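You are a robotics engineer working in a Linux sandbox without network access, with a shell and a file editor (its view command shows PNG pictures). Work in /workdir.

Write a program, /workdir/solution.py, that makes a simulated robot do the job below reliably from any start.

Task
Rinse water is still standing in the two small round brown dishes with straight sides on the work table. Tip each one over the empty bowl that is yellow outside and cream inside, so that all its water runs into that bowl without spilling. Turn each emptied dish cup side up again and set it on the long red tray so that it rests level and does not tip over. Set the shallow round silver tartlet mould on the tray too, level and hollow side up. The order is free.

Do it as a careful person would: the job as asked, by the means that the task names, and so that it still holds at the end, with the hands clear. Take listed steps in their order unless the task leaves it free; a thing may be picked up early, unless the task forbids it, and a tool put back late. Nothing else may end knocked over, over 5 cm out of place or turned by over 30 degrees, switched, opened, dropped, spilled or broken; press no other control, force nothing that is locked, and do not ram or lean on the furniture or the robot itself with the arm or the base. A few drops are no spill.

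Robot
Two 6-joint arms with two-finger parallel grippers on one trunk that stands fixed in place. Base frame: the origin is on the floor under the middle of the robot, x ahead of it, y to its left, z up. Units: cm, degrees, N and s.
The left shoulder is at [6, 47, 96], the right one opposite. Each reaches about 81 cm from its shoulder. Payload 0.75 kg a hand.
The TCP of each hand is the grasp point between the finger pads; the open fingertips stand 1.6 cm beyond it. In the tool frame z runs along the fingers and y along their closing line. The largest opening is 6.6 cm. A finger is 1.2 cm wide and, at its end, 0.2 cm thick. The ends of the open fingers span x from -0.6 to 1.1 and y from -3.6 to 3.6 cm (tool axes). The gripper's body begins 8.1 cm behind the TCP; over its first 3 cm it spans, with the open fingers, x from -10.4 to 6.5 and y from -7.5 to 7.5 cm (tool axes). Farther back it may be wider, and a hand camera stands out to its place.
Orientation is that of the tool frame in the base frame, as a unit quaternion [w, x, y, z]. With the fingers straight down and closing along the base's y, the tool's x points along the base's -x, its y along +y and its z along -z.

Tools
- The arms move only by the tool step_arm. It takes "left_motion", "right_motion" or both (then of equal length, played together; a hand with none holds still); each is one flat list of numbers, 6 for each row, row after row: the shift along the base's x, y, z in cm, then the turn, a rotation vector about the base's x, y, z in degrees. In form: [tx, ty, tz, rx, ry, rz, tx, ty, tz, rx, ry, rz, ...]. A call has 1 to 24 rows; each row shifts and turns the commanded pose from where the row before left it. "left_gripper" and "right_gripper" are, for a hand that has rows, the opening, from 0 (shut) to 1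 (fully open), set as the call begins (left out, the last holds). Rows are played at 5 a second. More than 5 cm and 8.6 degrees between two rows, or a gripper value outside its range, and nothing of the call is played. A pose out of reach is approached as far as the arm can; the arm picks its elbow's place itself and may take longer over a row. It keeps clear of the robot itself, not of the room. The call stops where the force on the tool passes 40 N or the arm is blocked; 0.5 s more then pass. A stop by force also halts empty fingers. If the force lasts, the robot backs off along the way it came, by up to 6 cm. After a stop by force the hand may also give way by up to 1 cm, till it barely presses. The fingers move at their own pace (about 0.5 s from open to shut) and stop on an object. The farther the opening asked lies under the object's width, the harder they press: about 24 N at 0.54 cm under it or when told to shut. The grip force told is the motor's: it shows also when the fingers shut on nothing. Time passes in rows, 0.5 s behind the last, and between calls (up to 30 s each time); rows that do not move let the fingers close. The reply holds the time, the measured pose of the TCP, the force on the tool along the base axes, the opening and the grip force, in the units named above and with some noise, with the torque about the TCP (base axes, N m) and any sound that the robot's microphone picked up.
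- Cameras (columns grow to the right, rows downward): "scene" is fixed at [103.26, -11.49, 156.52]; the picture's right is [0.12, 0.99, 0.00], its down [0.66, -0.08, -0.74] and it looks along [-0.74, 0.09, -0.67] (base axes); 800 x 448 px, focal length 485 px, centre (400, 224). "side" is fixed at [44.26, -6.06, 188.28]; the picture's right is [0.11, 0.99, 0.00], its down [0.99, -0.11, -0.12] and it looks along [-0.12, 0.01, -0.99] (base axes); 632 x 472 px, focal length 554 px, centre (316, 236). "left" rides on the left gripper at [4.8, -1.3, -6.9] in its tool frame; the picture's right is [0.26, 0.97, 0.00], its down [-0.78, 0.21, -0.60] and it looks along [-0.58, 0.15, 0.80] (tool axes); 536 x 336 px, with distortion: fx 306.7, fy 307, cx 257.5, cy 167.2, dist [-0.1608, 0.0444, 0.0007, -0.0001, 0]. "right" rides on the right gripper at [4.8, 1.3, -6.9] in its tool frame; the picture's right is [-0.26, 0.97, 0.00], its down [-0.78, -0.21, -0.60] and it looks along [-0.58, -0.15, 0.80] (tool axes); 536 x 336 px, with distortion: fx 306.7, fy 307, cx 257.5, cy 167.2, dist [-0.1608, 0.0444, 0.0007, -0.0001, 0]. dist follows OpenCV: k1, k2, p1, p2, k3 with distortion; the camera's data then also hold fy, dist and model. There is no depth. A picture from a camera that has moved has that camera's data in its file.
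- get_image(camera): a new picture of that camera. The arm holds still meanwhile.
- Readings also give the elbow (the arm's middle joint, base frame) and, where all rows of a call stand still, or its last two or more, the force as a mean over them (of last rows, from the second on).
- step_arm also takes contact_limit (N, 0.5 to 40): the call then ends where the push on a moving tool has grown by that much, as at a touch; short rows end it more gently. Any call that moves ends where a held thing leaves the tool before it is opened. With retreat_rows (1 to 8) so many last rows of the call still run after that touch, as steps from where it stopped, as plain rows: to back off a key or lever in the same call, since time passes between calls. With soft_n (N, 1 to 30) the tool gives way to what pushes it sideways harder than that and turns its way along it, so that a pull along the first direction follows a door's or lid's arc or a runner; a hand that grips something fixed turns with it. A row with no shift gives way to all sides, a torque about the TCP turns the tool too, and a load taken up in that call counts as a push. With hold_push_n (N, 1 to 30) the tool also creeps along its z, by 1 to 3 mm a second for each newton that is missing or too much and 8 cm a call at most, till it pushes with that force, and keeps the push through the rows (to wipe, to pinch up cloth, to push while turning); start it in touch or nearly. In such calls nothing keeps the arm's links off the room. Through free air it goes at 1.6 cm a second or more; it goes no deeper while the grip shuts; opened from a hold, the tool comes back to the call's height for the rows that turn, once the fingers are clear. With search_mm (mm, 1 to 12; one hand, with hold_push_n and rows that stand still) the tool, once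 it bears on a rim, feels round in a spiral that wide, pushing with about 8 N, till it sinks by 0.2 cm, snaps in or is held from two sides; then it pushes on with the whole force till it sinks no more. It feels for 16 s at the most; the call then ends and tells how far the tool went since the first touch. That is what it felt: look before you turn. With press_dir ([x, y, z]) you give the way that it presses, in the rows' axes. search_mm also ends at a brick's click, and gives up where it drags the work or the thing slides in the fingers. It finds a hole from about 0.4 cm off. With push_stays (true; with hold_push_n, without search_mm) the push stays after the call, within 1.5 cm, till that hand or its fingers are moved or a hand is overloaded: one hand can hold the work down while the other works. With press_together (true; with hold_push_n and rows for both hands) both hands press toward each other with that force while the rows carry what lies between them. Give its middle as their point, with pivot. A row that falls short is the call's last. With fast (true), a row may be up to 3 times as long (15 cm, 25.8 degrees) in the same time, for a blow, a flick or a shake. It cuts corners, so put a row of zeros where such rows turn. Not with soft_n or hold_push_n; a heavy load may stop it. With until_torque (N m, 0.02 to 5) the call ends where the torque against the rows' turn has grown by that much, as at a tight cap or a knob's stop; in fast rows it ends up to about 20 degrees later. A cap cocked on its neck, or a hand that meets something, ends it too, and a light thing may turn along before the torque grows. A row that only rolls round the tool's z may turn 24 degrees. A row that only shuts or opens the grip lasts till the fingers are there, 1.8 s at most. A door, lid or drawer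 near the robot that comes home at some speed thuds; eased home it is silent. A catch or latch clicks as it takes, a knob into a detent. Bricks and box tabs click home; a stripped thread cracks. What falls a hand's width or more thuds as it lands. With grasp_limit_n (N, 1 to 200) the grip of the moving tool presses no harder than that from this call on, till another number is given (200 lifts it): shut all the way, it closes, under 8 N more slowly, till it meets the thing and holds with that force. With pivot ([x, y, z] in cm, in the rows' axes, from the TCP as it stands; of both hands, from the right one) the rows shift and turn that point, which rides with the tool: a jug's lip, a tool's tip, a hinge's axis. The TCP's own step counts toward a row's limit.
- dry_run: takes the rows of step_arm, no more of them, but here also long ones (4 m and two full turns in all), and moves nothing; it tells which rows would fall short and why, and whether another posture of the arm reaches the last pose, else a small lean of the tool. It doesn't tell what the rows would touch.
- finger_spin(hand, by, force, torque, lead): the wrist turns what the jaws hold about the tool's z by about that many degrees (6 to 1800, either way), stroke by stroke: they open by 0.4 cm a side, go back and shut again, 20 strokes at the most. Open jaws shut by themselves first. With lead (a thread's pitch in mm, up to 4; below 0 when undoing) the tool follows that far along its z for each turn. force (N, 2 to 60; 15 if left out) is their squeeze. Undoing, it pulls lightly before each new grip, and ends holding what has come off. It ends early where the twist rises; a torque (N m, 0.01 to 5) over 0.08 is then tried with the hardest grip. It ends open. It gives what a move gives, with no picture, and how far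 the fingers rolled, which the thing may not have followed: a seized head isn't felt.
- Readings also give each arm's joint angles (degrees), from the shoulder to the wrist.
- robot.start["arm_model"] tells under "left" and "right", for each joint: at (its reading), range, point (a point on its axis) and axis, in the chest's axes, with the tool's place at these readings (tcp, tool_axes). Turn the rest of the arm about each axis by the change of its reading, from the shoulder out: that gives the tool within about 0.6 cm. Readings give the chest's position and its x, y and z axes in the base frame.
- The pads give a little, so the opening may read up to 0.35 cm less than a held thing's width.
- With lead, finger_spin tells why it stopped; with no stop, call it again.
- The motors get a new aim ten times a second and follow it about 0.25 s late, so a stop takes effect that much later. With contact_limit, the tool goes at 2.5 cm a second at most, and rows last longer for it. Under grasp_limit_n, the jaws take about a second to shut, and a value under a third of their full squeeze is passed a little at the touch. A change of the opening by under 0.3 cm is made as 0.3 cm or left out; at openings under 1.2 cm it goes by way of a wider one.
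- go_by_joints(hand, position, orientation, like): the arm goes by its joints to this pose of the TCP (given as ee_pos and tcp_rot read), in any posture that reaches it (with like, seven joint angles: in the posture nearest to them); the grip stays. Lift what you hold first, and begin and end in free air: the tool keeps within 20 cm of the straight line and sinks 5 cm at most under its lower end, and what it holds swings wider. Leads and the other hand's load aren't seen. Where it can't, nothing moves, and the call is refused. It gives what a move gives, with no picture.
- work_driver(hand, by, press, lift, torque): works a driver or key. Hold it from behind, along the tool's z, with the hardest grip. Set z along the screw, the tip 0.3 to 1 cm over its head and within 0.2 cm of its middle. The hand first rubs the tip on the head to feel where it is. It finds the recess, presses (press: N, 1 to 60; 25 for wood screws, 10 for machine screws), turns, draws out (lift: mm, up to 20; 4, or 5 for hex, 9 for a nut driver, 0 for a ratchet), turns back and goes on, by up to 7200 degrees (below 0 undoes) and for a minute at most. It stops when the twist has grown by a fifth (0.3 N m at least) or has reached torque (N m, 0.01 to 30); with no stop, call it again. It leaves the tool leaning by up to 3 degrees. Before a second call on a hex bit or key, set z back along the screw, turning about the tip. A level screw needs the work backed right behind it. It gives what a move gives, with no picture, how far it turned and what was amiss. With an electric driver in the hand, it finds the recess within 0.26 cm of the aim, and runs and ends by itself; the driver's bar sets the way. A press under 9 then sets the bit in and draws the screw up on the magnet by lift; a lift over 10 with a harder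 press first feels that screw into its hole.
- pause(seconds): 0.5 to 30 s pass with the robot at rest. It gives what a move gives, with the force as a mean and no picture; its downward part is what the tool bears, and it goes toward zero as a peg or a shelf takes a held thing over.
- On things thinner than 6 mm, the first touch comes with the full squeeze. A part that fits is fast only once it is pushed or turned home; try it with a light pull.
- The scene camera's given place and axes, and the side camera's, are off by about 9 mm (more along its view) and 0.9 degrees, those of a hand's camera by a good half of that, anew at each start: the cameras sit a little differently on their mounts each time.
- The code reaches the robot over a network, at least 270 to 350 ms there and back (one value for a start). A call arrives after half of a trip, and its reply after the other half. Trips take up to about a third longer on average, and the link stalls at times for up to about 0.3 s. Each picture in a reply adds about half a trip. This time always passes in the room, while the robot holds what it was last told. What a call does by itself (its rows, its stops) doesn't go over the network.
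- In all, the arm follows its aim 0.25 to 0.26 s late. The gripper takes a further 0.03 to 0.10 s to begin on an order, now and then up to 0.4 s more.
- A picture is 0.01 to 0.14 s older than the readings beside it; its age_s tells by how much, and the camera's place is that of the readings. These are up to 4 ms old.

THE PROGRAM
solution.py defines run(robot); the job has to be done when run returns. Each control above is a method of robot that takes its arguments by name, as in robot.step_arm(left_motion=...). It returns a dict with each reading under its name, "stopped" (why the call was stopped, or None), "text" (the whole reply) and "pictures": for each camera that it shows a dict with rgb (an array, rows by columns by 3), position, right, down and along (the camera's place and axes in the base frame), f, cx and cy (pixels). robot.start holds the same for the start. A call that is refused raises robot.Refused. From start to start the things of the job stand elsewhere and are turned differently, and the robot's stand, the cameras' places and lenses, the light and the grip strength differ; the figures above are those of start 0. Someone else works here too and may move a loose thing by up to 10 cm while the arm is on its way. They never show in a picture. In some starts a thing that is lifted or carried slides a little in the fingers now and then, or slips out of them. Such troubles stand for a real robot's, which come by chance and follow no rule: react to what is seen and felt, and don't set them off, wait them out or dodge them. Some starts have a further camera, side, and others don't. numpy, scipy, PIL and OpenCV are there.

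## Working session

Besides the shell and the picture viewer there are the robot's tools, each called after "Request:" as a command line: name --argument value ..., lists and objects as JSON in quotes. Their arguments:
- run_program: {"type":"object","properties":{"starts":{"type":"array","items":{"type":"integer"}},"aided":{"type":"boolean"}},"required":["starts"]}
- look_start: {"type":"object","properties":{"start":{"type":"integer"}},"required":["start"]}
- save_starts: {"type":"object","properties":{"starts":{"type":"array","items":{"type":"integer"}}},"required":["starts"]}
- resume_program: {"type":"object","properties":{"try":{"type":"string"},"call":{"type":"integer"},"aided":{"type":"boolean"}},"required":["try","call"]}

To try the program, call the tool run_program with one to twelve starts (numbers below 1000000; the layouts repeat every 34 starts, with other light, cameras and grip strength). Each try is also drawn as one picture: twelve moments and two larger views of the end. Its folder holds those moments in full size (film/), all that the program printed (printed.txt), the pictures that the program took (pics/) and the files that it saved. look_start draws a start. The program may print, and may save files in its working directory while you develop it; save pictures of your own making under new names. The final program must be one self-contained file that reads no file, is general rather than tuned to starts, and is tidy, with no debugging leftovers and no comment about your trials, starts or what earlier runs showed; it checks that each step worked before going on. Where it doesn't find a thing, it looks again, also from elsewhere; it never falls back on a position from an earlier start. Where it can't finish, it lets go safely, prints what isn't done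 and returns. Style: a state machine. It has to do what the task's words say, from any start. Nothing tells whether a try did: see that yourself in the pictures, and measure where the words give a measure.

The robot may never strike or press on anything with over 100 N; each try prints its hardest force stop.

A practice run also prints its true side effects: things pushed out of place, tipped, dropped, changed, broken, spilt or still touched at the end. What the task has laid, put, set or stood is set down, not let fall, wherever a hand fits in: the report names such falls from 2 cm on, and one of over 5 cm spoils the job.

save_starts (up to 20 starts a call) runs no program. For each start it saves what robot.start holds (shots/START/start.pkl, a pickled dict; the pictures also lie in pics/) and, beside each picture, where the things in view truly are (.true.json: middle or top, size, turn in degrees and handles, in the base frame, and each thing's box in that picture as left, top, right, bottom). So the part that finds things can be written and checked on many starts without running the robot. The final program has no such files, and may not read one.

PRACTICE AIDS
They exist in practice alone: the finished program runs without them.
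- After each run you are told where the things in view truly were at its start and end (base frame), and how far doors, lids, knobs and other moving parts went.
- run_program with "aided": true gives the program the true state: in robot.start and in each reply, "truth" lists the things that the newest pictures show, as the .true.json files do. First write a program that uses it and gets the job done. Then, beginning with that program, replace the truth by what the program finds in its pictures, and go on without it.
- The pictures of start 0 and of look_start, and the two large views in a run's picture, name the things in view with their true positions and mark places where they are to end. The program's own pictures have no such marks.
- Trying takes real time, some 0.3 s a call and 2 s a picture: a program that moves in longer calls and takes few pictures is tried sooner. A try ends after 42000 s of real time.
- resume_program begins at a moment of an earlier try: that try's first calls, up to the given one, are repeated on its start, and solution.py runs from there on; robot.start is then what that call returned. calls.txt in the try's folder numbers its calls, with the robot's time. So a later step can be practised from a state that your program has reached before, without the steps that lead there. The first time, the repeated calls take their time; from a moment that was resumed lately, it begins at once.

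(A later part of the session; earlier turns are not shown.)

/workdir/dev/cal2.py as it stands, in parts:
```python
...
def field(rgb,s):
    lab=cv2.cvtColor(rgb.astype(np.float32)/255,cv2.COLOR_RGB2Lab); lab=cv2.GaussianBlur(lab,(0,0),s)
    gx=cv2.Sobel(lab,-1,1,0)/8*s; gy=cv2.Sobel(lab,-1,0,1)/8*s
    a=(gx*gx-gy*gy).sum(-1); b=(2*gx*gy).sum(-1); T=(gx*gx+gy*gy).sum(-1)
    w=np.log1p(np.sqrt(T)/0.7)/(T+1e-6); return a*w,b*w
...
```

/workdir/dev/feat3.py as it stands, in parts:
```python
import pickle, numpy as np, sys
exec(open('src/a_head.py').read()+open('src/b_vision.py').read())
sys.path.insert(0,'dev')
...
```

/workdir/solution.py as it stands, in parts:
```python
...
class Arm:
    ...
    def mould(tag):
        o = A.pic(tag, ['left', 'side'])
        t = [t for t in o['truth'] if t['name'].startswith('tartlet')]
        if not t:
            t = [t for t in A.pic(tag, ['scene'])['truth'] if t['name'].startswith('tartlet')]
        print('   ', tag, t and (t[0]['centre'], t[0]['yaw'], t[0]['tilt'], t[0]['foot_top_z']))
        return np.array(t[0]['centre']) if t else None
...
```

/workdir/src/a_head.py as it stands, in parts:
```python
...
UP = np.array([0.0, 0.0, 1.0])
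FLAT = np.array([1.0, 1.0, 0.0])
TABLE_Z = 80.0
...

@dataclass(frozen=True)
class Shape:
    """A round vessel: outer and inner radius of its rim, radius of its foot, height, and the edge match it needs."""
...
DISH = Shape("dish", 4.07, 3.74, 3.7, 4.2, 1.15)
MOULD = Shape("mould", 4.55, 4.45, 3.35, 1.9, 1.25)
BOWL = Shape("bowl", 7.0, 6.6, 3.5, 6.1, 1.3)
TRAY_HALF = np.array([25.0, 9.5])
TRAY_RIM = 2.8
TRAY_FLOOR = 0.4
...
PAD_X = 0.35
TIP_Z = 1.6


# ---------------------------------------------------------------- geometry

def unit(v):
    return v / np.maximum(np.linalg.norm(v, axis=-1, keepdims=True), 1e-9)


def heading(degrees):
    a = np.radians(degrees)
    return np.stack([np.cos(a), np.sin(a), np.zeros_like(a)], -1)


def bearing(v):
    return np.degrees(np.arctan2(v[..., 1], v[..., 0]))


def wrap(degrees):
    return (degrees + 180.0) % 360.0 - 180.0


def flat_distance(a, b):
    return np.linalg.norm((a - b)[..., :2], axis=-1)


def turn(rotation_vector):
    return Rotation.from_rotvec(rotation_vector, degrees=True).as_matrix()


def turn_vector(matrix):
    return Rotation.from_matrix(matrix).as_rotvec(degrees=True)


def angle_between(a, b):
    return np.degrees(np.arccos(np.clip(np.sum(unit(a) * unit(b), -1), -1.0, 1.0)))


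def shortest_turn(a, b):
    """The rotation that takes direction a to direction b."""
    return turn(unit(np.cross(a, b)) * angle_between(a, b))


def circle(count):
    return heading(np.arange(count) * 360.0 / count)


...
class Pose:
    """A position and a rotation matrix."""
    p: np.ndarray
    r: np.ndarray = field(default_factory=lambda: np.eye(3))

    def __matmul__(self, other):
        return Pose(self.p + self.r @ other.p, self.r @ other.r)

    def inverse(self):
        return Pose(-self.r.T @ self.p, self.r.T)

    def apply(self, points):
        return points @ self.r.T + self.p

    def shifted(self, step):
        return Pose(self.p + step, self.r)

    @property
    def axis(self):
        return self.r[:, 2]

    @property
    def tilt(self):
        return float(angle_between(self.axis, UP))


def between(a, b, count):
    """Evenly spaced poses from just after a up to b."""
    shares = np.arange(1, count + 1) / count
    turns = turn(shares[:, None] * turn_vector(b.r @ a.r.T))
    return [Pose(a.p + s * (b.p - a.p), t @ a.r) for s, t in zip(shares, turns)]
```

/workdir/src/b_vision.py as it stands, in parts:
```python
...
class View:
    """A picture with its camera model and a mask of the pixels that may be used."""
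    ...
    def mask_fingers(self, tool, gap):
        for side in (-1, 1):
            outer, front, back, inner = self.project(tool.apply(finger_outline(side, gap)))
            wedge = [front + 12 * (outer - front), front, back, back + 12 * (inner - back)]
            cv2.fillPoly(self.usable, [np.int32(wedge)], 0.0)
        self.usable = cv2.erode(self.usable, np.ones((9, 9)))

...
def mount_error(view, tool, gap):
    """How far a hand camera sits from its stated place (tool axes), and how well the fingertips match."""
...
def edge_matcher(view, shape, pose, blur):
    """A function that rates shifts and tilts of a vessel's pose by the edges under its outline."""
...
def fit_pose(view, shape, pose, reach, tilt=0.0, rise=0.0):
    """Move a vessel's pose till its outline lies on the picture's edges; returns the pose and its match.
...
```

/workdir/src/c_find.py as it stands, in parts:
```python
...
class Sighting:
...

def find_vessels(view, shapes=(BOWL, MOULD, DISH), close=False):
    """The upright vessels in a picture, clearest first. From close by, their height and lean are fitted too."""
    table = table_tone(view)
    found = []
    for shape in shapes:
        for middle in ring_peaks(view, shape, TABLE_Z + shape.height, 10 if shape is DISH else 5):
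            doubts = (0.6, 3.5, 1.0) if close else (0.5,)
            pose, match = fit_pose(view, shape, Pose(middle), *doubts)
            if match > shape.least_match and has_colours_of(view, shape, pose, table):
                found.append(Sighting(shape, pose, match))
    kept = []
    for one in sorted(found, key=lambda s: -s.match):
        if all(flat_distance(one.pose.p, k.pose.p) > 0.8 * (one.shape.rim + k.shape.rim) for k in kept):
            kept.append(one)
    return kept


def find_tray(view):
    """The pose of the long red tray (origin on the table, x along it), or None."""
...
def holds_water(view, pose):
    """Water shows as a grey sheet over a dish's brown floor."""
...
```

```bash
cd /workdir && python3 - <<'EOF'
s=open('src/a_head.py').read()
s=s.replace('''def turn(rotation_vector):
    return Rotation.from_rotvec(rotation_vector, degrees=True).as_matrix()
''','''def turn(rotation_vector):
    flat = Rotation.from_rotvec(np.reshape(rotation_vector, (-1, 3)), degrees=True).as_matrix()
    return flat.reshape(np.shape(rotation_vector) + (3,))
''')
s=s.replace('''    """A position and a rotation matrix."""''','''    """A position and a rotation matrix, or arrays of them."""''')
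s=s.replace('''        return Pose(self.p + self.r @ other.p, self.r @ other.r)
''','''        return Pose(self.p + (self.r @ other.p[..., None])[..., 0], self.r @ other.r)

    def __getitem__(self, index):
        return Pose(self.p[index], np.broadcast_to(self.r, self.p.shape + (3,))[index])
''')
s=s.replace("return self.r[:, 2]","return self.r[..., 2]")
s=s.replace('''def between(a, b, count):''','''def upright(point, yaw):
    """Level poses at these points, with their x axes on these bearings."""
    yaw = np.asarray(yaw, float)
    return Pose(point + 0 * heading(yaw), turn(yaw[..., None] * UP))


def stack(poses):
    return Pose(np.array([pose.p for pose in poses]), np.array([pose.r for pose in poses]))


def between(a, b, count):''')
open('src/a_head.py','w').write(s)
EOF
cat > src/d_arm.py <<'EOF'
# ---------------------------------------------------------------- the arms

class Halted(Exception):
    """A move was stopped, or a step did not have the result it should."""


def burden(value, easy, limit):
    """A cost that begins at the easy value and becomes prohibitive at the limit."""
    share = np.maximum((value - easy) / (limit - easy), 0.0)
    return share ** 2 + IMPOSSIBLE * (share > 1)


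class Arm:
    """One arm: its readings, its last command, and what is known of its errors."""

    def __init__(self, robot, side):
        self.robot, self.side = robot, side
        model = robot.start["arm_model"][side]
        shoulder, elbow, wrist = (np.array(model["point"][i]) for i in (1, 3, 5))
        self.shoulder = robot.start["chest position"] + shoulder @ np.array(robot.start["chest axes"])
        self.upper, self.fore = np.linalg.norm(elbow - shoulder), np.linalg.norm(wrist - elbow)
        self.hand = np.linalg.norm(model["tcp"] - wrist)
        self.skew = np.eye(3)
        self.mount, self.mount_match = np.zeros(3), 0.0
        self.read(robot.start)
        self.command = self.reading
        picture = robot.start["pictures"][side]
        self.lens = self.reading.inverse().apply(np.array(picture["position"]))
        self.gaze = unit(np.array(picture["along"]) - 0.17 * np.array(picture["down"])) @ self.reading.r

    def read(self, reply):
        w, x, y, z = reply[f"{self.side}_tcp_rot"]
        self.reading = Pose(np.array(reply[f"{self.side}_ee_pos"], float), Rotation.from_quat([x, y, z, w]).as_matrix())
        self.gap = reply[f"{self.side}_finger_gap"]
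        self.force = np.array(reply[f"{self.side}_wrist_force"], float)

    @property
    def tool(self):
        """Where the tool is believed to be: the reading, less the lean that the hand camera has shown."""
        return Pose(self.reading.p, self.reading.r @ self.skew)

    @property
    def aim(self):
        return Pose(self.command.p, self.command.r @ self.skew)

    @property
    def home(self):
        """A pose beside the table's work area, out of the cameras' and the other arm's way."""
        yaw = 45.0 * np.sign(self.shoulder[1])
        return upright(self.shoulder + 25 * heading(yaw) + 12 * UP, yaw) @ FINGERS_DOWN

    def strain(self, poses):
        """How near tool poses bring the arm to its reach, its joint stops and a straight wrist."""
        z = poses.axis
        span = poses.p - self.hand * z - self.shoulder
        length, out = np.linalg.norm(span, axis=-1), unit(span * FLAT)
        upper, fore = self.upper, self.fore
        slope = angle_between(span, UP)
        at_shoulder, at_wrist = (np.degrees(np.arccos(np.clip((a * a + length ** 2 - b * b) / (2 * a * length), -1, 1)))
                                 for a, b in ((upper, fore), (fore, upper)))
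        pitch = np.radians(slope + at_wrist)[..., None]
        forearm = np.sin(pitch) * out + np.cos(pitch) * UP
        hinge = unit(np.cross(forearm, z))
        bend = angle_between(forearm, z)
        return (burden(length, upper + fore - 5.5, upper + fore - 1.0) + burden(flat_distance(span, 0 * UP), 21.0, 15.0)
                + burden(slope - at_shoulder, 70.0, 79.0) + burden(bend, 28.0, 14.0) + burden(bend, 110.0, 122.0)
                + burden(angle_between(hinge, np.cross(UP, out)), 100.0, 160.0)
                + burden(angle_between(hinge, poses.r[..., 1]), 100.0, 160.0) + burden(abs(bearing(out)), 90.0, 120.0))

    def follow(self, waypoints, speed=16.0, turn_speed=36.0, gap=None, rest=0):
        """Take the tool through the waypoints in straight lines, then hold still for some rows."""
        poses = [self.command]
        for waypoint in waypoints:
            goal = Pose(waypoint.p, waypoint.r @ self.skew.T)
            seconds = max(np.linalg.norm(goal.p - poses[-1].p) / speed,
                          np.linalg.norm(turn_vector(goal.r @ poses[-1].r.T)) / turn_speed)
            poses += between(poses[-1], goal, max(1, int(np.ceil(seconds * ROWS_PER_SECOND - 1e-6))))
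        poses += [poses[-1]] * rest
        for first in range(0, len(poses) - 1, ROWS_PER_CALL):
            part = poses[first:first + ROWS_PER_CALL + 1]
            rows = [np.r_[b.p - a.p, turn_vector(b.r @ a.r.T)] for a, b in zip(part, part[1:])]
            order = {f"{self.side}_motion": np.ravel(rows).tolist()}
            if gap is not None:
                order[f"{self.side}_gripper"] = gap / FULL_GAP
            reply = self.robot.step_arm(**order)
            self.read(reply)
            self.command = part[-1]
            short = "out of reach" in reply["text"] or np.linalg.norm(self.reading.p - self.command.p) > 5.0
            if reply["stopped"] or short:
                self.command = self.reading
                raise Halted(reply["stopped"] or f"the {self.side} arm fell short of its aim")

    def nudge(self, step, speed=5.0, rest=1):
        self.follow([self.aim.shifted(step)], speed, rest=rest)

    def settle(self, point, tolerance, tries=2):
        """Make up for the sag and friction that leave the tool off its aim."""
        for _ in range(tries):
            if np.linalg.norm(point - self.tool.p) > tolerance:
                self.nudge(point - self.tool.p, rest=2)

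    def set_gap(self, gap):
        self.follow([], gap=gap, rest=5)

    def look(self):
        """A picture from the hand camera, with the camera's place corrected and the fingers masked."""
        picture = self.robot.get_image(camera=self.side)["pictures"][self.side]
        if self.gap > FULL_GAP - 0.2 and self.mount_match < 0.6:
            error, match = mount_error(View(picture), self.reading, self.gap)
            if match > max(self.mount_match, 0.4):
                self.mount, self.mount_match = error, match
        view = View(picture, self.reading.r @ self.mount)
        correction = self.tool @ self.reading.inverse()
        view.origin, view.axes = correction.apply(view.origin), view.axes @ correction.r.T
        view.mask_fingers(self.tool, self.gap)
        return view

    def viewpoint(self, rotation, point, distance):
        """The tool pose with this rotation from which the point shows between the open fingers."""
        return Pose(point - rotation @ (self.lens + distance * self.gaze), rotation)


# ---------------------------------------------------------------- planning

def hand_points(gap):
    """Points on the outside of the fingers, the rail, the camera brackets and the wrist (tool frame)."""
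    fingers = [(x, side * (gap / 2 + thick), z) for x in (-0.7, 1.2) for side in (-1, 1)
               for thick, z in ((0.1, TIP_Z), (1.5, -1.0), (3.0, -3.5))]
    body = [*product((-3, 3), (-7.5, -3.5, 0, 3.5, 7.5), (-8.1, -11.1)), *product((-10.4, -6.5), (-3, 3), (-8.1, -12)),
            *product((6.5,), (-3, 3), (-5.6, -9)), *product((-4.5, 4.5), (-4.5, 4.5), (-16, -22))]
    return np.array(fingers + body, float)


def hull_points(shape):
    return np.vstack([shape.rim * circle(12), shape.foot * circle(12) - shape.height * UP, [-shape.height * UP]])


def beyond_tray(tray, points):
    """How far points lie outside the tray's rim, seen from above (negative inside it)."""
    return (abs(tray.inverse().apply(points)[..., :2]) - TRAY_HALF).max(-1)


def clearance(poses, points, things, tray):
    """The least distance from points that ride with the poses to the things and the tray's rim."""
    placed = np.einsum("...ij,kj->...ki", poses.r, points) + poses.p[..., None, :]
    gaps = [np.maximum(abs(beyond_tray(tray, placed) + 0.6) - 0.6, placed[..., 2] - TABLE_Z - TRAY_RIM)]
    gaps += [np.maximum(flat_distance(placed, t.centre) - t.shape.rim, placed[..., 2] - t.centre[2]) for t in things]
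    return np.min(gaps, axis=(0, -1))


def rim_grip(shape, side, lean):
    """The tool's pose, in a vessel's frame, that pinches its wall on the +x side.

    The fingers follow the wall's flare and lean along it; side tells which finger is outside.
    """
    flare, radius, depth = PINCHES[shape]
    rotation = turn([0.0, flare, 0.0]) @ turn(-90.0 * side * UP) @ FINGERS_DOWN.r @ turn([0.0, -lean, 0.0])
    return Pose(np.array([radius, 0.0, -depth]) - rotation @ [PAD_X, 0.0, 0.3], rotation)


def pouring(bowl, yaw, tilt):
    """A dish's pose when it is tipped away from the fingers with its lip over the bowl's middle."""
    lip = upright(bowl + np.interp(tilt, *LIP_OVER_BOWL) * UP, yaw) @ Pose(np.array([0.5, 0.0, 0.0]))
    return lip @ Pose(np.zeros(3), turn([0.0, -tilt, 0.0])) @ Pose(np.array([DISH.rim, 0.0, 0.0]))


class Planner:
    """Rates the ways in which one arm can take, tip and set down one thing among the others."""

    def __init__(self, arm, thing, scene):
        self.arm, self.thing, self.scene = arm, thing, scene
        self.others = [t for t in scene.things if t is not thing]

    def effort(self, tools, gap, others=None):
        room = clearance(tools, hand_points(gap), self.others if others is None else others, self.scene.tray)
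        return self.arm.strain(tools) + np.minimum(burden(room, 2.2, 0.0), 10 - 5 * np.minimum(room, 0))

    def overhang(self, tools):
        """A mild cost for a wrist that leans away from its shoulder, toward the rest of the table."""
        return (angle_between(tools.axis * FLAT, (tools.p - self.arm.shoulder) * FLAT) / 90.0) ** 2

    def pick(self, grip):
        """The cost and the bearing of the best place on the rim to take the thing by."""
        tools = upright(self.thing.centre, YAWS) @ grip
        gap = PICK_GAPS[self.thing.shape]
        sight = self.arm.viewpoint(tools.r, self.thing.centre, LOOK_DISTANCE[self.thing.shape])
        cost = (self.effort(tools, gap) + self.effort(tools.shifted(-STANDOFF * tools.axis), gap)
                + self.effort(sight, FULL_GAP) + self.overhang(tools))
        return cost.min(), YAWS[cost.argmin()]

    def pour(self, grip):
        """The cost and the bearing of the best way to tip the dish over the bowl."""
        bowl = self.scene.bowl
        others = [t for t in self.others if t is not bowl]
        path = [pouring(bowl.centre, YAWS, tilt) @ grip for tilt in np.linspace(0.0, FULL_TILT, 8)]
        cost = np.max([self.effort(tools, 0.7, others) for tools in path], 0) + self.overhang(path[0])
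        cost += burden(np.min([tools.p[:, 0] - self.arm.hand * tools.axis[:, 0] for tools in path], 0), 24.0, 0.0) * 4
        return cost.min(), YAWS[cost.argmin()]

    def place(self, grip):
        """The cost and the pose of the best free place on the tray."""
        shape, tray = self.thing.shape, self.scene.tray
        end = TRAY_HALF[0] - shape.rim - 3.0
        spots = np.array([(u, v, TRAY_FLOOR + shape.height) for u in np.linspace(-end, end, 25) for v in (-1.5, 0, 1.5)])
        liked = np.sign(tray.inverse().apply(self.arm.shoulder)[0]) * (end if shape is MOULD else 6.5)
        cost = 0.06 * abs(spots[:, 0] - liked) + 0.25 * abs(spots[:, 1])
        spots = tray.apply(spots)
        for other in self.others:
            cost += burden(flat_distance(spots, other.centre) - shape.rim - other.shape.rim, 3.5, 1.5)
        poses = upright(spots[:, None], YAWS)
        tools = poses @ grip
        cost = (cost[:, None] + self.effort(tools, PICK_GAPS[shape]) + self.arm.strain(tools.shifted(5 * UP))
                + self.overhang(tools))
        return cost.min(), poses[np.unravel_index(cost.argmin(), cost.shape)]

    def route(self, goal, grip=None):
        """Waypoints up, across and down to a tool pose, no higher than the things on the way need."""
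        start = self.arm.aim
        points = hand_points(self.arm.gap)
        if grip is None:
            lowest = max(min(start.p[2], goal.p[2]), TABLE_Z + 12.0)
        else:
            points = np.vstack([points, grip.inverse().apply(hull_points(self.thing.shape))])
            lowest = max(goal.p[2], TABLE_Z + self.thing.shape.height + 2.0)
        best = (np.inf, None)
        for rise, detour in product((0.0, 1.0, 2.0, 3.0, 4.0, 5.5, 7.0, 10.0, 14.0), (0.0, 180.0)):
            first, last = (end.shifted(max(lowest + rise - end.p[2], 0.0) * UP) for end in (start, goal))
            middle = between(first, last, 2)[0]
            middle = Pose(middle.p, turn(detour * UP) @ middle.r)
            path = stack([first, *between(first, middle, 12), *between(middle, last, 12)])
            room = clearance(path, points, self.others, self.scene.tray).min()
            cost = 0.3 * self.arm.strain(path)[1:].max() + 3 * burden(room, 2.4, 0.8) + 0.1 * rise + detour / 60
            if cost < best[0]:
                best = (cost, [first, middle, last, goal])
        return best[1]


EOF
python3 - <<'EOF'
s=open('/workdir/src/d_arm.py').read()
s=s.replace("return Pose(point - rotation @ (self.lens + distance * self.gaze), rotation)","return Pose(point - rotation @ (self.lens + distance * self.gaze), rotation)")
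open('/workdir/src/d_arm.py','w').write(s)
s=open('/workdir/src/a_head.py').read()
s=s.replace('''TIP_Z = 1.6
''','''TIP_Z = 1.6
FULL_GAP = 6.6
ROWS_PER_SECOND = 5
ROWS_PER_CALL = 24

WANTED = {BOWL: 1, DISH: 2, MOULD: 1}
PINCHES = {DISH: (4.0, 3.79, 1.3), MOULD: (27.0, 4.29, 0.1)}  # the wall's flare, the pads' radius and depth
LEANS = {DISH: (22.0, 32.0), MOULD: (0.0,)}
PICK_GAPS = {DISH: 3.0, MOULD: 2.2}
LOOK_DISTANCE = {DISH: 19.0, MOULD: 21.0, BOWL: 27.0}
STANDOFF = 4.0
FULL_TILT = 110.0
LIP_OVER_BOWL = ((0.0, 30.0, 60.0, 90.0, 110.0), (7.2, 5.2, 4.2, 4.2, 5.0))  # tilts, and the lip's height at each
YAWS = np.arange(-180.0, 180.0, 10.0)
IMPOSSIBLE = 100.0
''')
s=s.replace('''def upright(point, yaw):''','''FINGERS_DOWN = Pose(np.zeros(3), np.diag([-1.0, 1.0, -1.0]))


def upright(point, yaw):''')
open('/workdir/src/a_head.py','w').write(s)
EOF
cat > src/e_job.py <<'EOF'
# ---------------------------------------------------------------- what is on the table

@dataclass(eq=False)
class Thing:
    shape: Shape
    centre: np.ndarray
    wet: bool = False
    placed: bool = False
    lost: bool = False
    tries: int = 0
    measured_by: set = field(default_factory=set)

    def moved_to(self, centre):
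        self.centre, self.lost, self.measured_by = centre, False, set()


class Scene:
    """The things and the tray, kept up to date from the fixed cameras."""

    def __init__(self, robot):
        self.robot = robot
        pictures = robot.start["pictures"]
        self.cameras = sorted((name for name in pictures if name not in ("left", "right")),
                              key=lambda name: pictures[name]["along"][2])
        self.offsets = {}
        self.anchors = 0
        self.things, self.mistakes, self.tray = [], [], None

    @property
    def bowl(self):
        return next((t for t in self.things if t.shape is BOWL), None)

    def missing(self):
        names = [shape.name for shape, count in WANTED.items()
                 if sum(t.shape is shape and not t.lost for t in self.things) < count]
        return names + ["tray"] * (self.tray is None)

    def on_tray(self, thing):
        return beyond_tray(self.tray, thing.centre) < -(thing.shape.foot + 0.8)

    def look(self, shapes=tuple(WANTED)):
        """Sightings and the tray from all fixed cameras. A camera is first brought in line with the others by the tray."""
        sightings, trays = [], []
        for name in self.cameras:
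            picture = self.robot.get_image(camera=name)["pictures"][name]
            view = View(picture, self.offsets.get(name, 0.0))
            tray = find_tray(view)
            if name not in self.offsets and tray is not None:
                self.offsets[name] = trays[0].p - tray.p if trays else np.zeros(3)
                view, tray = View(picture, self.offsets[name]), tray.shifted(self.offsets[name])
            trays += [tray] * (tray is not None)
            sightings += find_vessels(view, shapes) if shapes else []
        if trays:
            self.tray = trays[0]
        return distinct(sightings)

    def update(self, sightings, things=None):
        """Keep things that are seen in their place, follow those that have moved and take on new ones."""
        free = [s for s in sightings if all(flat_distance(s.pose.p, spot) > 4.0 for spot in self.mistakes)]
        pending = list(self.things if things is None else things)
        for reach, sureness in ((4.0, 1.0), (15.0, 1.25), (np.inf, 1.0)):
            for thing in [t for t in pending if t.lost or reach < np.inf]:
                near = next((s for s in free if s.shape is thing.shape and s.match > sureness * s.shape.least_match
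                             and flat_distance(s.pose.p, thing.centre) < reach), None)
                if near is not None:
                    free.remove(near)
                    pending.remove(thing)
                    if thing.lost or not thing.measured_by or flat_distance(near.pose.p, thing.centre) > 2.2:
                        thing.moved_to(near.pose.p)
        for one in free if things is None else []:
            if sum(t.shape is one.shape for t in self.things) < WANTED[one.shape]:
                self.things.append(Thing(one.shape, one.pose.p, wet=one.shape is DISH))

    def anchor(self, thing):
        """Correct the fixed cameras by a thing that a hand camera has just measured."""
        sightings = self.look()
        same = [s for s in sightings if s.shape is thing.shape
                and flat_distance(s.pose.p, thing.centre) < (3.0 if self.anchors else 8.0)]
        if same:
            self.anchors += 1
            shift = (thing.centre - same[0].pose.p) * FLAT * max(1 / self.anchors, 0.5)
            self.offsets = {name: offset + shift for name, offset in self.offsets.items()}
            self.tray = self.tray.shifted(shift)
            sightings = [Sighting(s.shape, s.pose.shifted(shift), s.match) for s in sightings if s is not same[0]]
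            for other in self.things:
                if not other.measured_by:
                    other.centre = other.centre + shift
        self.update(sightings, [t for t in self.things if t is not thing])


# ---------------------------------------------------------------- the job

class Job:
    """The state machine: each state is a method that does one step, checks it and returns the next state."""

    MOST_TRIES = 6
    MOST_STEPS = 220

    def __init__(self, robot):
        self.robot = robot
        self.arms = [Arm(robot, side) for side in ("left", "right")]
        self.scene = Scene(robot)
        self.searches = 0
        self.arm = self.thing = self.planner = None
        self.grip = self.standing = self.spot = None
        self.holding = False

    def run(self):
        state = self.survey
        for _ in range(self.MOST_STEPS):
            try:
                state = state()
            except (Halted, self.robot.Refused) as trouble:
                print(f"{state.__name__}: {trouble}")
                state = self.recover
            if state is None:
                break
        self.wind_up()

    # -- helpers

    def park(self, arm):
        if np.linalg.norm(arm.tool.p - arm.home.p) > 5.0:
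            lifted = arm.aim.shifted(max(TABLE_Z + 18.0 - arm.aim.p[2], 0.0) * UP)
            arm.follow([lifted, arm.home], speed=20.0)

    def measure(self, thing, rotation, reach):
        """Look at a standing thing with the hand camera until it is seen well; returns its pose and the view."""
        arm, nearest = self.arm, LOOK_DISTANCE[thing.shape]
        rivals = [t for t in self.scene.things if t is not thing and t.shape is thing.shape and not t.lost]
        distance = nearest
        for _ in range(5):
            arm.follow(self.planner.route(arm.viewpoint(rotation, thing.centre, distance)), gap=FULL_GAP, rest=2)
            view = arm.look()
            found = [s.pose for s in find_vessels(view, (thing.shape,), close=True)
                     if flat_distance(s.pose.p, thing.centre) < reach
                     and all(flat_distance(s.pose.p, t.centre) > 5.0 for t in rivals)]
            if not found and distance > nearest:
                break
            if not found:
                distance = nearest + 12.0
                continue
            pose = found[0]
            if pose.tilt < 9.0:
                level = shortest_turn(pose.axis, UP)
                arm.skew = arm.reading.r.T @ level @ arm.tool.r
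                centre = arm.tool.p + level @ (pose.p - arm.tool.p)
            else:
                centre = pose.p
            well_seen = distance == nearest and flat_distance(centre, thing.centre) < 2.5
            thing.centre, distance = centre, nearest
            if well_seen:
                thing.measured_by.add(arm.side)
                return pose, view
        thing.lost = True
        raise Halted(f"the {thing.shape.name} is not where it was seen")

    def track(self, pose, reach, tilt):
        """The thing's pose fitted anew in a hand picture, or None where its outline is not found."""
        shape = self.thing.shape
        fitted, match = fit_pose(self.arm.look(), shape, pose, reach, tilt, reach)
        return fitted if match > 0.8 * shape.least_match else None

    def check_hold(self):
        """Make sure that the thing is still pinched, and measure how it sits in the fingers now."""
        arm = self.arm
        if not 0.06 < arm.gap < 1.6:
            self.holding = False
            raise Halted(f"the {self.thing.shape.name} is not in the fingers")
        pose = self.track(arm.tool @ self.grip.inverse(), 0.4, 6.0)
        if pose is not None:
            toward = unit(np.cross(pose.axis, arm.tool.apply(np.array([PAD_X, 0.0, 0.3])) - pose.p))
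            frame = Pose(pose.p, np.column_stack([np.cross(toward, pose.axis), toward, pose.axis]))
            self.grip = frame.inverse() @ arm.tool

    def carry(self, pose):
        speed = 8.0 if self.thing.wet else 12.0
        self.arm.follow(self.planner.route(pose @ self.grip, self.grip), speed, 2.5 * speed, rest=1)

    def lower_to_touch(self, deepest):
        """Sink in small steps till the tool no longer follows; returns whether that happened above deepest."""
        arm = self.arm
        arm.nudge(-0.4 * UP, rest=2)
        lag, push = arm.reading.p[2] - arm.command.p[2], arm.force[2]
        while arm.tool.p[2] > deepest:
            arm.nudge(-0.35 * UP, rest=2)
            behind, harder = arm.reading.p[2] - arm.command.p[2] - lag, arm.force[2] - push
            if behind > 0.55 or (behind > 0.2 and harder > 7.0):
                return True
            lag, push = lag + min(behind, 0.0), push + min(harder, 0.0) / 2
        return False

    def set_down(self, pose):
        """Lower the held thing onto what is under this pose, let go and draw the fingers out."""
        arm, goal = self.arm, pose @ self.grip
        arm.follow([goal.shifted(2.6 * UP)], speed=5.0, rest=1)
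        arm.nudge(goal.p + 1.6 * UP - arm.tool.p, rest=2)
        if not self.lower_to_touch(goal.p[2] - 2.0):
            raise Halted("nothing bears the thing where it is to stand")
        self.thing.moved_to((arm.tool @ self.grip.inverse()).p)
        self.holding = False
        arm.set_gap(PICK_GAPS[self.thing.shape])
        self.withdraw()

    def withdraw(self):
        arm = self.arm
        goal = arm.tool.shifted(-(STANDOFF + 3.0) * arm.tool.axis)
        arm.follow([Pose(goal.p, arm.aim.r)], speed=5.0)

    # -- states

    def survey(self):
        """Look over the table and go on with whatever is left to do."""
        scene = self.scene
        scene.update(scene.look())
        if scene.missing() and self.searches < 4:
            return self.search
        if scene.tray is None:
            return None
        for thing in scene.things:
            thing.placed = thing.placed and scene.on_tray(thing)
        bowl_known = scene.bowl is not None and not scene.bowl.lost
        todo = [t for t in scene.things if t.shape is not BOWL and not t.placed and not t.lost
                and t.tries < self.MOST_TRIES and (bowl_known or not t.wet)]
        if todo:
            self.thing = min(todo, key=lambda t: (t.tries > 2, t.shape is MOULD, t is not self.thing))
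            return self.plan
        if any(np.linalg.norm(arm.tool.p - arm.home.p) > 5.0 for arm in self.arms):
            return self.clear_hands
        return None

    def clear_hands(self):
        for arm in self.arms:
            self.park(arm)
        return self.survey

    def search(self):
        """Take the arms out of the cameras' way; if that is not enough, sweep the table with the hand cameras."""
        self.searches += 1
        for arm in self.arms:
            self.park(arm)
        self.scene.update(self.scene.look())
        for arm in self.arms:
            for swing, radius in ((-10.0, 30.0), (25.0, 34.0), (55.0, 36.0), (40.0, 46.0), (5.0, 42.0)):
                if not self.scene.missing():
                    break
                yaw = -swing * np.sign(arm.shoulder[1])
                arm.follow([upright(arm.shoulder + radius * heading(yaw) + 13 * UP, yaw) @ FINGERS_DOWN],
                           gap=FULL_GAP, rest=2)
                view = arm.look()
                self.scene.update(find_vessels(view, close=True))
                if self.scene.tray is None:
                    self.scene.tray = find_tray(view)
            self.park(arm)
        return self.survey

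    def plan(self):
        """Choose the arm and the grip that suit the whole way from the table to the tray."""
        thing, options = self.thing, []
        thing.tries += 1
        for arm, side, lean in product(self.arms, (-1, 1), LEANS[thing.shape]):
            planner, grip = Planner(arm, thing, self.scene), rim_grip(thing.shape, side, lean)
            cost = planner.pick(grip)[0] + 0.03 * lean
            if cost < IMPOSSIBLE:
                cost += planner.place(grip)[0] + (planner.pour(grip)[0] if thing.wet else 0.0)
            options.append((cost, planner, grip))
        cost, self.planner, self.grip = min(options, key=lambda option: option[0])
        if cost >= IMPOSSIBLE:
            print(f"neither arm has a way to handle the {thing.shape.name}")
            thing.tries += 2
            return self.survey
        self.arm = self.planner.arm
        for arm in self.arms:
            if arm is not self.arm:
                self.park(arm)
        return self.sight_bowl if thing.wet and self.arm.side not in self.scene.bowl.measured_by else self.approach

    def sight_bowl(self):
        """Measure the bowl with the camera of the hand that will pour into it."""
        bowl = self.scene.bowl
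        self.measure(bowl, (pouring(bowl.centre, self.planner.pour(self.grip)[1], 0.0) @ self.grip).r, 16.0)
        self.scene.anchor(bowl)
        return self.approach

    def approach(self):
        """Measure the thing from close by, with the hand turned as it will grasp."""
        thing = self.thing
        before = thing.centre
        yaw = self.planner.pick(self.grip)[1]
        pose, _ = self.measure(thing, (upright(thing.centre, yaw) @ self.grip).r, 16.0)
        self.scene.anchor(thing)
        if flat_distance(thing.centre, before) > 3.0:
            thing.tries -= 1
            return self.plan
        lean = shortest_turn(UP, pose.axis) if pose.tilt >= 9.0 else np.eye(3)
        self.standing = Pose(thing.centre, lean @ turn(yaw * UP))
        return self.grasp

    def grasp(self):
        """Bring the fingers astride the wall, checking the thing's place on the way, and shut them."""
        arm, shape = self.arm, self.thing.shape
        goal = self.standing @ self.grip
        arm.follow([goal.shifted(-(STANDOFF + 2.0) * goal.axis), goal.shifted(-STANDOFF * goal.axis)],
                   speed=8.0, gap=PICK_GAPS[shape] + 1.5, rest=2)
        pose = self.track(self.standing, 0.5, 1.5)
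        if pose is None or np.linalg.norm(pose.p - self.standing.p) > 1.8:
            self.withdraw()
            raise Halted(f"the {shape.name} has left its place")
        self.standing = Pose(pose.p, self.standing.r)
        goal = self.standing @ self.grip
        arm.follow([arm.aim.shifted(goal.p - 0.6 * goal.axis - arm.tool.p)], speed=4.0, gap=PICK_GAPS[shape], rest=2)
        pose = self.track(self.standing, 0.35, 1.5)
        if pose is None:
            self.withdraw()
            raise Halted(f"the {shape.name} has left its place")
        self.standing = Pose(pose.p, self.standing.r)
        arm.settle((self.standing @ self.grip).p, 0.25)
        arm.set_gap(0.0)
        self.holding = True
        self.check_hold()
        return self.lift

    def lift(self):
        """Lift the thing a little and see that it has come along."""
        self.arm.nudge(4.5 * UP, speed=4.0, rest=2)
        self.check_hold()
        return self.over_bowl if self.thing.wet else self.over_tray

    def over_bowl(self):
        """Hold the dish over the bowl, and make sure that the bowl is still there."""
        bowl = self.scene.bowl
        for _ in range(4):
            cost, yaw = self.planner.pour(self.grip)
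            if cost >= IMPOSSIBLE:
                raise Halted("the bowl is out of this arm's reach")
            before = bowl.centre
            self.spot = pouring(bowl.centre, yaw, 0.0)
            self.carry(self.spot)
            self.check_hold()
            self.scene.update(self.scene.look((BOWL,)), [bowl])
            if flat_distance(bowl.centre, before) < 1.0:
                return self.pour
        raise Halted("the bowl does not stay in one place")

    def pour(self):
        """Tip the dish slowly about its lip, let it drain and turn it back."""
        arm, bowl, yaw = self.arm, self.scene.bowl, bearing(self.spot.r[:, 0])

        def tip(first, last, turn_speed, rest=0):
            tilts = np.linspace(first, last, int(abs(last - first) * ROWS_PER_SECOND / turn_speed) + 1)
            arm.follow([pouring(bowl.centre, yaw, tilt) @ self.grip for tilt in tilts], rest=rest)

        tip(0.0, 20.0, 16.0)
        self.check_hold()
        tip(20.0, 70.0, 11.0)
        self.check_hold()
        tip(70.0, FULL_TILT, 16.0, rest=10)
        self.check_hold()
        self.thing.wet = (arm.tool @ self.grip.inverse()).tilt < 95.0
        tip(FULL_TILT, 0.0, 28.0)
        self.check_hold()
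        return self.over_bowl if self.thing.wet else self.over_tray

    def over_tray(self):
        """Hold the thing level over a free place on the tray, and make sure that the tray is still there."""
        for _ in range(4):
            cost, self.spot = self.planner.place(self.grip)
            if cost >= IMPOSSIBLE:
                raise Halted("no free place on the tray is in this arm's reach")
            before = self.scene.tray
            self.carry(self.spot.shifted(3.5 * UP))
            self.check_hold()
            self.scene.look(())
            if flat_distance(self.scene.tray.p, before.p) < 1.5:
                return self.place
        raise Halted("the tray does not stay in one place")

    def place(self):
        self.set_down(self.spot)
        return self.inspect

    def inspect(self):
        """See from close by that the thing stands level on the tray's floor, and that a dish is empty."""
        thing = self.thing
        pose, view = self.measure(thing, self.arm.aim.r, 8.0)
        if thing.shape is DISH and holds_water(view, pose):
            thing.wet = True
        thing.placed = pose.tilt < 9.0 and self.scene.on_tray(thing) and not thing.wet
        return self.survey

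    def recover(self):
        """After trouble: put back what is still held, or else open the fingers and rise, then look again."""
        arm = self.arm
        if arm is None:
            return self.survey
        arm.follow([], rest=2)
        if self.holding and arm.gap > 0.06:
            self.carry(self.standing.shifted(3.0 * UP))
            self.set_down(self.standing)
        elif arm.gap < 1.6:
            self.holding = False
            self.thing.lost = True
            arm.set_gap(PICK_GAPS[self.thing.shape])
        self.park(arm)
        return self.survey

    def wind_up(self):
        """Say what is left undone."""
        undone = [f"the {name} was not found" for name in self.scene.missing()]
        undone += [f"a {t.shape.name} is not {'emptied' if t.wet else 'on the tray'}"
                   for t in self.scene.things if t.shape is not BOWL and not t.placed]
        print("Not done: " + "; ".join(undone) if undone else "Done: both dishes are emptied and on the tray with the mould.")


def run(robot):
    Job(robot).run()
EOF
python3 - <<'EOF'
s=open('/workdir/src/c_find.py').read()
s=s.replace('''    kept = []
    for one in sorted(found, key=lambda s: -s.match):
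        if all(flat_distance(one.pose.p, k.pose.p) > 0.8 * (one.shape.rim + k.shape.rim) for k in kept):
            kept.append(one)
    return kept
''','''    return distinct(found)
''')
s=s.replace('''def find_vessels(''','''def distinct(sightings):
    """The sightings, clearest first, without those that overlap a clearer one."""
    kept = []
    for one in sorted(sightings, key=lambda s: -s.match):
        if all(flat_distance(one.pose.p, k.pose.p) > 0.8 * (one.shape.rim + k.shape.rim) for k in kept):
            kept.append(one)
    return kept


def find_vessels(''')
s=s.replace("@dataclass\nclass Sighting","@dataclass(eq=False)\nclass Sighting")
s=s.replace("(0.6, 3.5, 1.0) if close","(0.6, 3.5, 1.3) if close")
open('/workdir/src/c_find.py','w').write(s)
EOF
cat > dev/wrap.py <<'EOF'


# ---- development wrapper
import pickle as _pk, traceback as _tb, time as _time
_LOG = []; _S = {'state': '', 'truth': {}, 't': 0.0}
class _Rec:
    def __init__(s, robot):
        s.r = robot; s.start = robot.start; s.Refused = robot.Refused
        _LOG.append(('start', {}, robot.start, ''))
    def __getattr__(s, n):
        f = getattr(s.r, n)
        def g(**k):
            out = f(**k); _LOG.append((n, k, out, _S['state']))
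            if 't' in out: _S['t'] = out['t']
            if out.get('truth'): _S['truth'] = out['truth']
            ex = [l for l in out['text'].split('\n') if not l.startswith(('t:', 'left_', 'right_', 'chest', 'taken')) and 'joints allow' not in l]
            if ex or out['stopped']: print('   !!', len(_LOG) - 1, out['stopped'], ex)
            return out
        return g
def _truth(shape, p):
    nm = {'dish': 'ramekin', 'mould': 'tartlet', 'bowl': 'yellow'}[shape.name]
    c = [t for t in _S['truth'] if t['name'].startswith(nm)]
    if not c: return ''
    t = min(c, key=lambda t: np.linalg.norm(np.array(t['centre']) - p))
    return t
_FITS = []
def _patch():
    for name in 'survey clear_hands search plan sight_bowl approach grasp lift over_bowl pour over_tray place inspect recover'.split():
        if not hasattr(Job, name): continue
        def mk(name, f):
            def g(self):
                _S['state'] = name
                print(f"[{_S['t']:.0f}s #{len(_LOG)}] {name}")
                out = f(self)
                if name in ('survey',): print('   ', [(t.shape.name, t.centre[:2].round(1).tolist(), 'wet' * t.wet + 'placed' * bool(t.placed) + 'lost' * t.lost) for t in self.scene.things], None if self.scene.tray is None else self.scene.tray.p[:2].round(1))
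                if name == 'plan' and self.arm: print('   ', self.arm.side, self.thing.shape.name, 'grip y', self.grip.r[:, 1].round(2), 'z', self.grip.axis.round(2))
                return out
            g.__name__ = name
            return g
        setattr(Job, name, mk(name, getattr(Job, name)))
    fp, fv = fit_pose, find_vessels
    last = {}
    def fit2(view, shape, pose, *a):
        out = fp(view, shape, pose, *a); last['v'] = (view, shape, pose, a, out); return out
    globals()['fit_pose'] = fit2
    def keep(kind, view, shape, prior, pose, match, arm):
        _FITS.append(dict(kind=kind, call=len(_LOG) - 1, state=_S['state'], shape=shape.name, origin=view.origin, axes=view.axes, prior=(prior.p, prior.r), pose=(pose.p, pose.r), match=match, tool=(arm.tool.p, arm.tool.r), gap=arm.gap, side=arm.side, truth=_truth(shape, pose.p)))
    tr = Job.track
    def track(self, pose, *a, **k):
        out = tr(self, pose, *a, **k); view, shape, prior, _, (fit, m) = last['v']
        t = _truth(shape, fit.p); mid = fit.p - shape.height / 2 * fit.axis
        keep('track', view, shape, pose, fit, m, self.arm)
        print(f"    track #{len(_LOG)-1} m {m:.2f} d(tool) {((fit.p-pose.p)@self.arm.tool.r).round(2)} dtilt {angle_between(fit.axis,pose.axis):.1f} tilt {fit.tilt:.0f} gap {self.arm.gap}" + (f" err {(mid-t['centre']).round(1)} truetilt {t['tilt']}" if t else ''))
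        return out
    Job.track = track
    me = Job.measure
    def measure(self, thing, *a, **k):
        before = thing.centre
        pose, view = me(self, thing, *a, **k); t = _truth(thing.shape, thing.centre)
        m = float(edge_matcher(view, thing.shape, pose, 0.1)(np.zeros((1, 3)), np.zeros((1, 3)))[0])
        keep('measure', view, thing.shape, Pose(before), pose, m, self.arm)
        print(f"    measure #{len(_LOG)-1} {thing.shape.name} m {m:.2f} {thing.centre.round(1)} moved {(thing.centre-before).round(1)} tilt {pose.tilt:.1f} skew {turn_vector(self.arm.skew).round(1)} mount {self.arm.mount.round(2)} {self.arm.mount_match:.2f}" + (f" wet {holds_water(view,pose)}" if thing.shape is DISH else '') + (f" err {(thing.centre-thing.shape.height/2*UP-t['centre']).round(1)}" if t else ''))
        return pose, view
    Job.measure = measure
    nu = Arm.nudge
    def nudge(self, step, *a, **k):
        nu(self, step, *a, **k)
        print(f"      nudge {np.round(step,2)} -> z {self.reading.p[2]:.2f} lag {(self.reading.p-self.command.p).round(2)} Fz {self.force[2]}")
    Arm.nudge = nudge
_run = run
def run(robot):
    _patch()
    try:
        _run(_Rec(robot))
    finally:
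        _pk.dump(_LOG, open('log.pkl', 'wb')); _pk.dump(_FITS, open('fits.pkl', 'wb'))
EOF
cat > dev/build.sh <<'EOF'
#!/bin/sh
cd /workdir
cat src/a_head.py src/b_vision.py src/c_find.py src/d_arm.py src/e_job.py > dev/sol.py
if [ "$1" = final ]; then cp dev/sol.py solution.py; else cat dev/sol.py dev/wrap.py > solution.py; fi
EOF
chmod +x dev/build.sh; dev/build.sh
cat > dev/evalplan.py <<'EOF'
import sys, json, pickle, time
sys.path.insert(0,'dev')
from sol import *
class Rb: pass
for i in range(34):
    rb=Rb(); rb.start=pickle.load(open(f'shots/{i}/start.pkl','rb'))
    T=json.load(open(f'shots/{i}/pics/000_scene.true.json'))['things']
    job=Job(rb); sc=job.scene
    for t in T:
        sh={'ramekin':DISH,'tartlet mould':MOULD,'yellow prep bowl':BOWL}.get(t['name'])
        if sh: sc.things.append(Thing(sh,np.array([*t['centre'][:2],80+sh.height]),wet=sh is DISH))
        if t['name']=='serving tray': sc.tray=upright(np.array([*t['centre'][:2],80.]),90.)
    line=''; t0=time.time()
    for th in sorted([t for t in sc.things if t.shape is not BOWL],key=lambda t:t.shape is MOULD):
        O=[]
        for arm,side,lean in product(job.arms,(-1,1),LEANS[th.shape]):
            pl,g=Planner(arm,th,sc),rim_grip(th.shape,side,lean)
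            a=pl.pick(g)
            if a[0]>100: continue
            b=pl.pour(g) if th.wet else (0,0); c=pl.place(g)
            O.append((a[0]+b[0]+c[0]+.03*lean,arm.side[0],side,lean,a,b,c))
        o=min(O,key=lambda o:o[0]); th.centre=o[6][1].p
        line+=f"| {o[1]}{o[2]:+d} {o[3]:.0f} pk {o[4][0]:.1f}@{o[4][1]:.0f} po {o[5][0]:.1f}@{o[5][1]:.0f} pl {o[6][0]:.1f} ({th.centre[0]:.0f},{th.centre[1]:.0f}) "
    print(i,line)
print(time.time()-t0)
EOF
export OMP_NUM_THREADS=1 OPENBLAS_NUM_THREADS=1; python3 dev/evalplan.py
```

```text
0 | l-1 22 pk 0.1@-130 po 0.0@-150 pl 0.0 (54,9) | r+1 22 pk 0.1@110 po 0.0@150 pl 0.3 (54,-5) | l-1 0 pk 0.2@-170 po 0.0@0 pl 0.5 (54,21) 
1 | l-1 22 pk 0.0@-140 po 0.0@-150 pl 0.1 (54,6) | r+1 22 pk 0.1@120 po 0.0@160 pl 0.0 (54,-7) | l-1 0 pk 0.2@-150 po 0.0@0 pl 101.5 (54,16) 
2 | l-1 32 pk 0.1@-180 po 0.1@-150 pl 0.0 (54,4) | r+1 22 pk 0.2@170 po 0.0@150 pl 0.1 (54,-7) | l+1 0 pk 0.3@120 po 0.0@0 pl 0.5 (54,16) 
3 | l-1 22 pk 0.1@-130 po 0.3@-150 pl 0.0 (54,9) | r+1 22 pk 0.1@110 po 0.0@160 pl 0.3 (54,-5) | l+1 0 pk 0.2@140 po 0.0@0 pl 0.6 (54,21) 
4 | l-1 32 pk 0.1@-110 po 0.0@-150 pl 0.0 (59,9) | r+1 22 pk 0.1@100 po 0.0@150 pl 0.6 (59,-13) | l+1 0 pk 0.2@140 po 0.0@0 pl 0.4 (59,21) 
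5 | l-1 22 pk 0.1@-120 po 0.0@-160 pl 0.0 (54,9) | r+1 22 pk 0.1@110 po 0.0@150 pl 0.3 (54,-5) | l-1 0 pk 0.2@-150 po 0.0@0 pl 0.5 (54,21) 
6 | r+1 22 pk 0.0@150 po 0.0@150 pl 0.1 (54,-7) | r+1 22 pk 0.1@120 po 0.0@150 pl 0.7 (54,-19) | l+1 0 pk 0.4@120 po 0.0@0 pl 0.4 (54,12) 
7 | l-1 32 pk 0.1@-110 po 0.1@-140 pl 0.2 (59,7) | r-1 22 pk 0.1@-60 po 0.0@-50 pl 0.3 (59,-12) | l-1 0 pk 0.1@-170 po 0.0@0 pl 103.6 (59,16) 
8 | l-1 22 pk 0.1@-130 po 0.1@-150 pl 0.1 (54,6) | r+1 22 pk 0.1@150 po 0.0@160 pl 0.1 (54,-9) | l-1 0 pk 0.2@-170 po 0.0@0 pl 101.5 (54,16) 
9 | l-1 22 pk 0.2@-110 po 0.1@-150 pl 0.1 (54,6) | r+1 22 pk 0.1@110 po 0.0@160 pl 0.1 (54,-9) | l-1 0 pk 0.2@-160 po 0.0@0 pl 101.5 (54,16) 
10 | l-1 22 pk 0.1@-130 po 0.0@-150 pl 0.0 (54,9) | r+1 22 pk 0.1@100 po 0.0@160 pl 0.3 (54,-5) | l+1 0 pk 0.2@130 po 0.0@0 pl 0.6 (54,21) 
11 | l-1 22 pk 0.1@-130 po 0.1@-150 pl 0.1 (54,6) | r+1 22 pk 0.1@100 po 0.0@160 pl 0.1 (54,-9) | l-1 0 pk 0.1@-160 po 0.0@0 pl 101.5 (54,16) 
12 | l-1 22 pk 0.1@-130 po 0.0@-150 pl 0.1 (54,6) | r+1 22 pk 0.1@130 po 0.0@150 pl 0.0 (54,-7) | l-1 0 pk 0.2@-170 po 0.0@0 pl 101.5 (54,16) 
13 | l-1 22 pk 0.1@-120 po 0.0@-150 pl 0.1 (54,6) | r+1 22 pk 0.1@100 po 0.0@160 pl 0.0 (54,-7) | l-1 0 pk 0.2@-160 po 0.0@0 pl 101.5 (54,16) 
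14 | l-1 22 pk 0.2@-110 po 0.0@-150 pl 0.0 (54,9) | r+1 22 pk 0.1@110 po 0.0@150 pl 0.3 (54,-5) | l-1 0 pk 0.2@-150 po 0.0@0 pl 0.5 (54,21) 
15 | l-1 22 pk 0.0@-140 po 0.1@-150 pl 0.1 (54,6) | r+1 22 pk 0.1@150 po 0.0@160 pl 0.1 (54,-9) | l-1 0 pk 0.2@-170 po 0.0@0 pl 101.5 (54,16) 
16 | l-1 22 pk 0.1@-120 po 0.1@-150 pl 0.1 (54,6) | r+1 22 pk 0.1@110 po 0.0@160 pl 0.1 (54,-9) | l+1 0 pk 0.2@140 po 0.0@0 pl 101.5 (54,16) 
17 | l-1 22 pk 0.1@-130 po 0.0@-150 pl 0.0 (54,9) | r+1 22 pk 0.1@100 po 0.0@150 pl 0.3 (54,-5) | l-1 0 pk 0.2@-160 po 0.0@0 pl 0.5 (54,21) 
18 | l-1 22 pk 0.0@-150 po 0.1@-150 pl 0.1 (54,6) | r+1 22 pk 0.1@100 po 0.0@160 pl 0.1 (54,-9) | l+1 0 pk 0.3@140 po 0.0@0 pl 101.5 (54,16) 
19 | r+1 32 pk 0.4@-180 po 0.0@160 pl 0.1 (54,-7) | r+1 22 pk 0.2@160 po 0.0@150 pl 0.7 (54,-19) | l-1 0 pk 0.2@-170 po 0.0@0 pl 0.4 (54,16) 
20 | l-1 22 pk 0.1@-130 po 0.0@-150 pl 0.1 (54,6) | r+1 22 pk 0.1@120 po 0.0@160 pl 0.0 (54,-7) | l+1 0 pk 0.1@140 po 0.0@0 pl 101.5 (54,16) 
21 | l-1 22 pk 0.0@-140 po 0.1@-150 pl 0.1 (54,6) | r+1 22 pk 0.1@90 po 0.0@160 pl 0.1 (54,-9) | l-1 0 pk 0.1@-170 po 0.0@0 pl 101.5 (54,16) 
22 | l-1 22 pk 0.0@-140 po 0.1@-150 pl 0.1 (54,6) | r+1 22 pk 0.1@110 po 0.0@160 pl 0.0 (54,-7) | l-1 0 pk 0.1@-170 po 0.0@0 pl 101.5 (54,16) 
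23 | l-1 22 pk 0.1@-120 po 0.1@-150 pl 0.1 (54,6) | r+1 22 pk 0.1@100 po 0.0@160 pl 0.1 (54,-9) | l-1 0 pk 0.2@-160 po 0.0@0 pl 101.5 (54,16) 
24 | r+1 22 pk 0.1@160 po 0.0@160 pl 0.1 (54,-9) | r+1 22 pk 0.1@140 po 0.0@160 pl 1.0 (54,-19) | l-1 0 pk 0.2@-160 po 0.0@0 pl 0.4 (54,16) 
25 | l-1 22 pk 0.1@-130 po 0.1@-150 pl 0.1 (54,6) | r+1 22 pk 0.1@100 po 0.0@160 pl 0.1 (54,-9) | l-1 0 pk 0.2@-170 po 0.0@0 pl 101.5 (54,16) 
26 | l-1 22 pk 0.1@-130 po 0.1@-150 pl 0.1 (54,6) | r+1 22 pk 0.2@100 po 0.0@160 pl 0.1 (54,-9) | l+1 0 pk 0.2@120 po 0.0@0 pl 101.5 (54,16) 
27 | l-1 22 pk 0.0@-140 po 0.1@-150 pl 0.1 (54,6) | r+1 22 pk 0.1@100 po 0.0@160 pl 0.1 (54,-9) | l-1 0 pk 0.2@-170 po 0.0@0 pl 101.5 (54,16) 
28 | l-1 22 pk 0.0@-150 po 0.1@-150 pl 0.1 (54,6) | r+1 22 pk 0.2@110 po 0.0@160 pl 0.1 (54,-9) | l-1 0 pk 0.2@-160 po 0.0@0 pl 101.5 (54,16) 
29 | l-1 22 pk 0.1@-120 po 0.0@-150 pl 0.1 (54,6) | r+1 22 pk 0.1@100 po 0.0@160 pl 0.0 (54,-7) | l+1 0 pk 0.2@130 po 0.0@0 pl 101.5 (54,16) 
30 | l-1 22 pk 0.1@-110 po 0.0@-150 pl 0.0 (54,9) | r+1 22 pk 0.1@100 po 0.0@150 pl 0.3 (54,-5) | l-1 0 pk 0.2@-150 po 0.0@0 pl 0.5 (54,21) 
31 | l-1 22 pk 0.0@-130 po 0.1@-140 pl 0.2 (59,12) | r+1 32 pk 0.2@90 po 0.0@150 pl 0.3 (59,-7) | l+1 0 pk 0.1@150 po 0.0@0 pl 103.6 (59,21) 
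32 | l-1 22 pk 0.0@-140 po 0.1@-150 pl 0.1 (54,6) | r+1 22 pk 0.1@120 po 0.0@160 pl 0.1 (54,-9) | l+1 0 pk 0.4@120 po 0.0@0 pl 101.5 (54,16) 
33 | l-1 22 pk 0.0@-140 po 0.1@-140 pl 0.2 (59,12) | r+1 22 pk 0.0@130 po 0.1@140 pl 0.6 (59,-13) | l-1 0 pk 0.2@-170 po 0.0@0 pl 2.0 (59,1) 
0.37024378776550293
```

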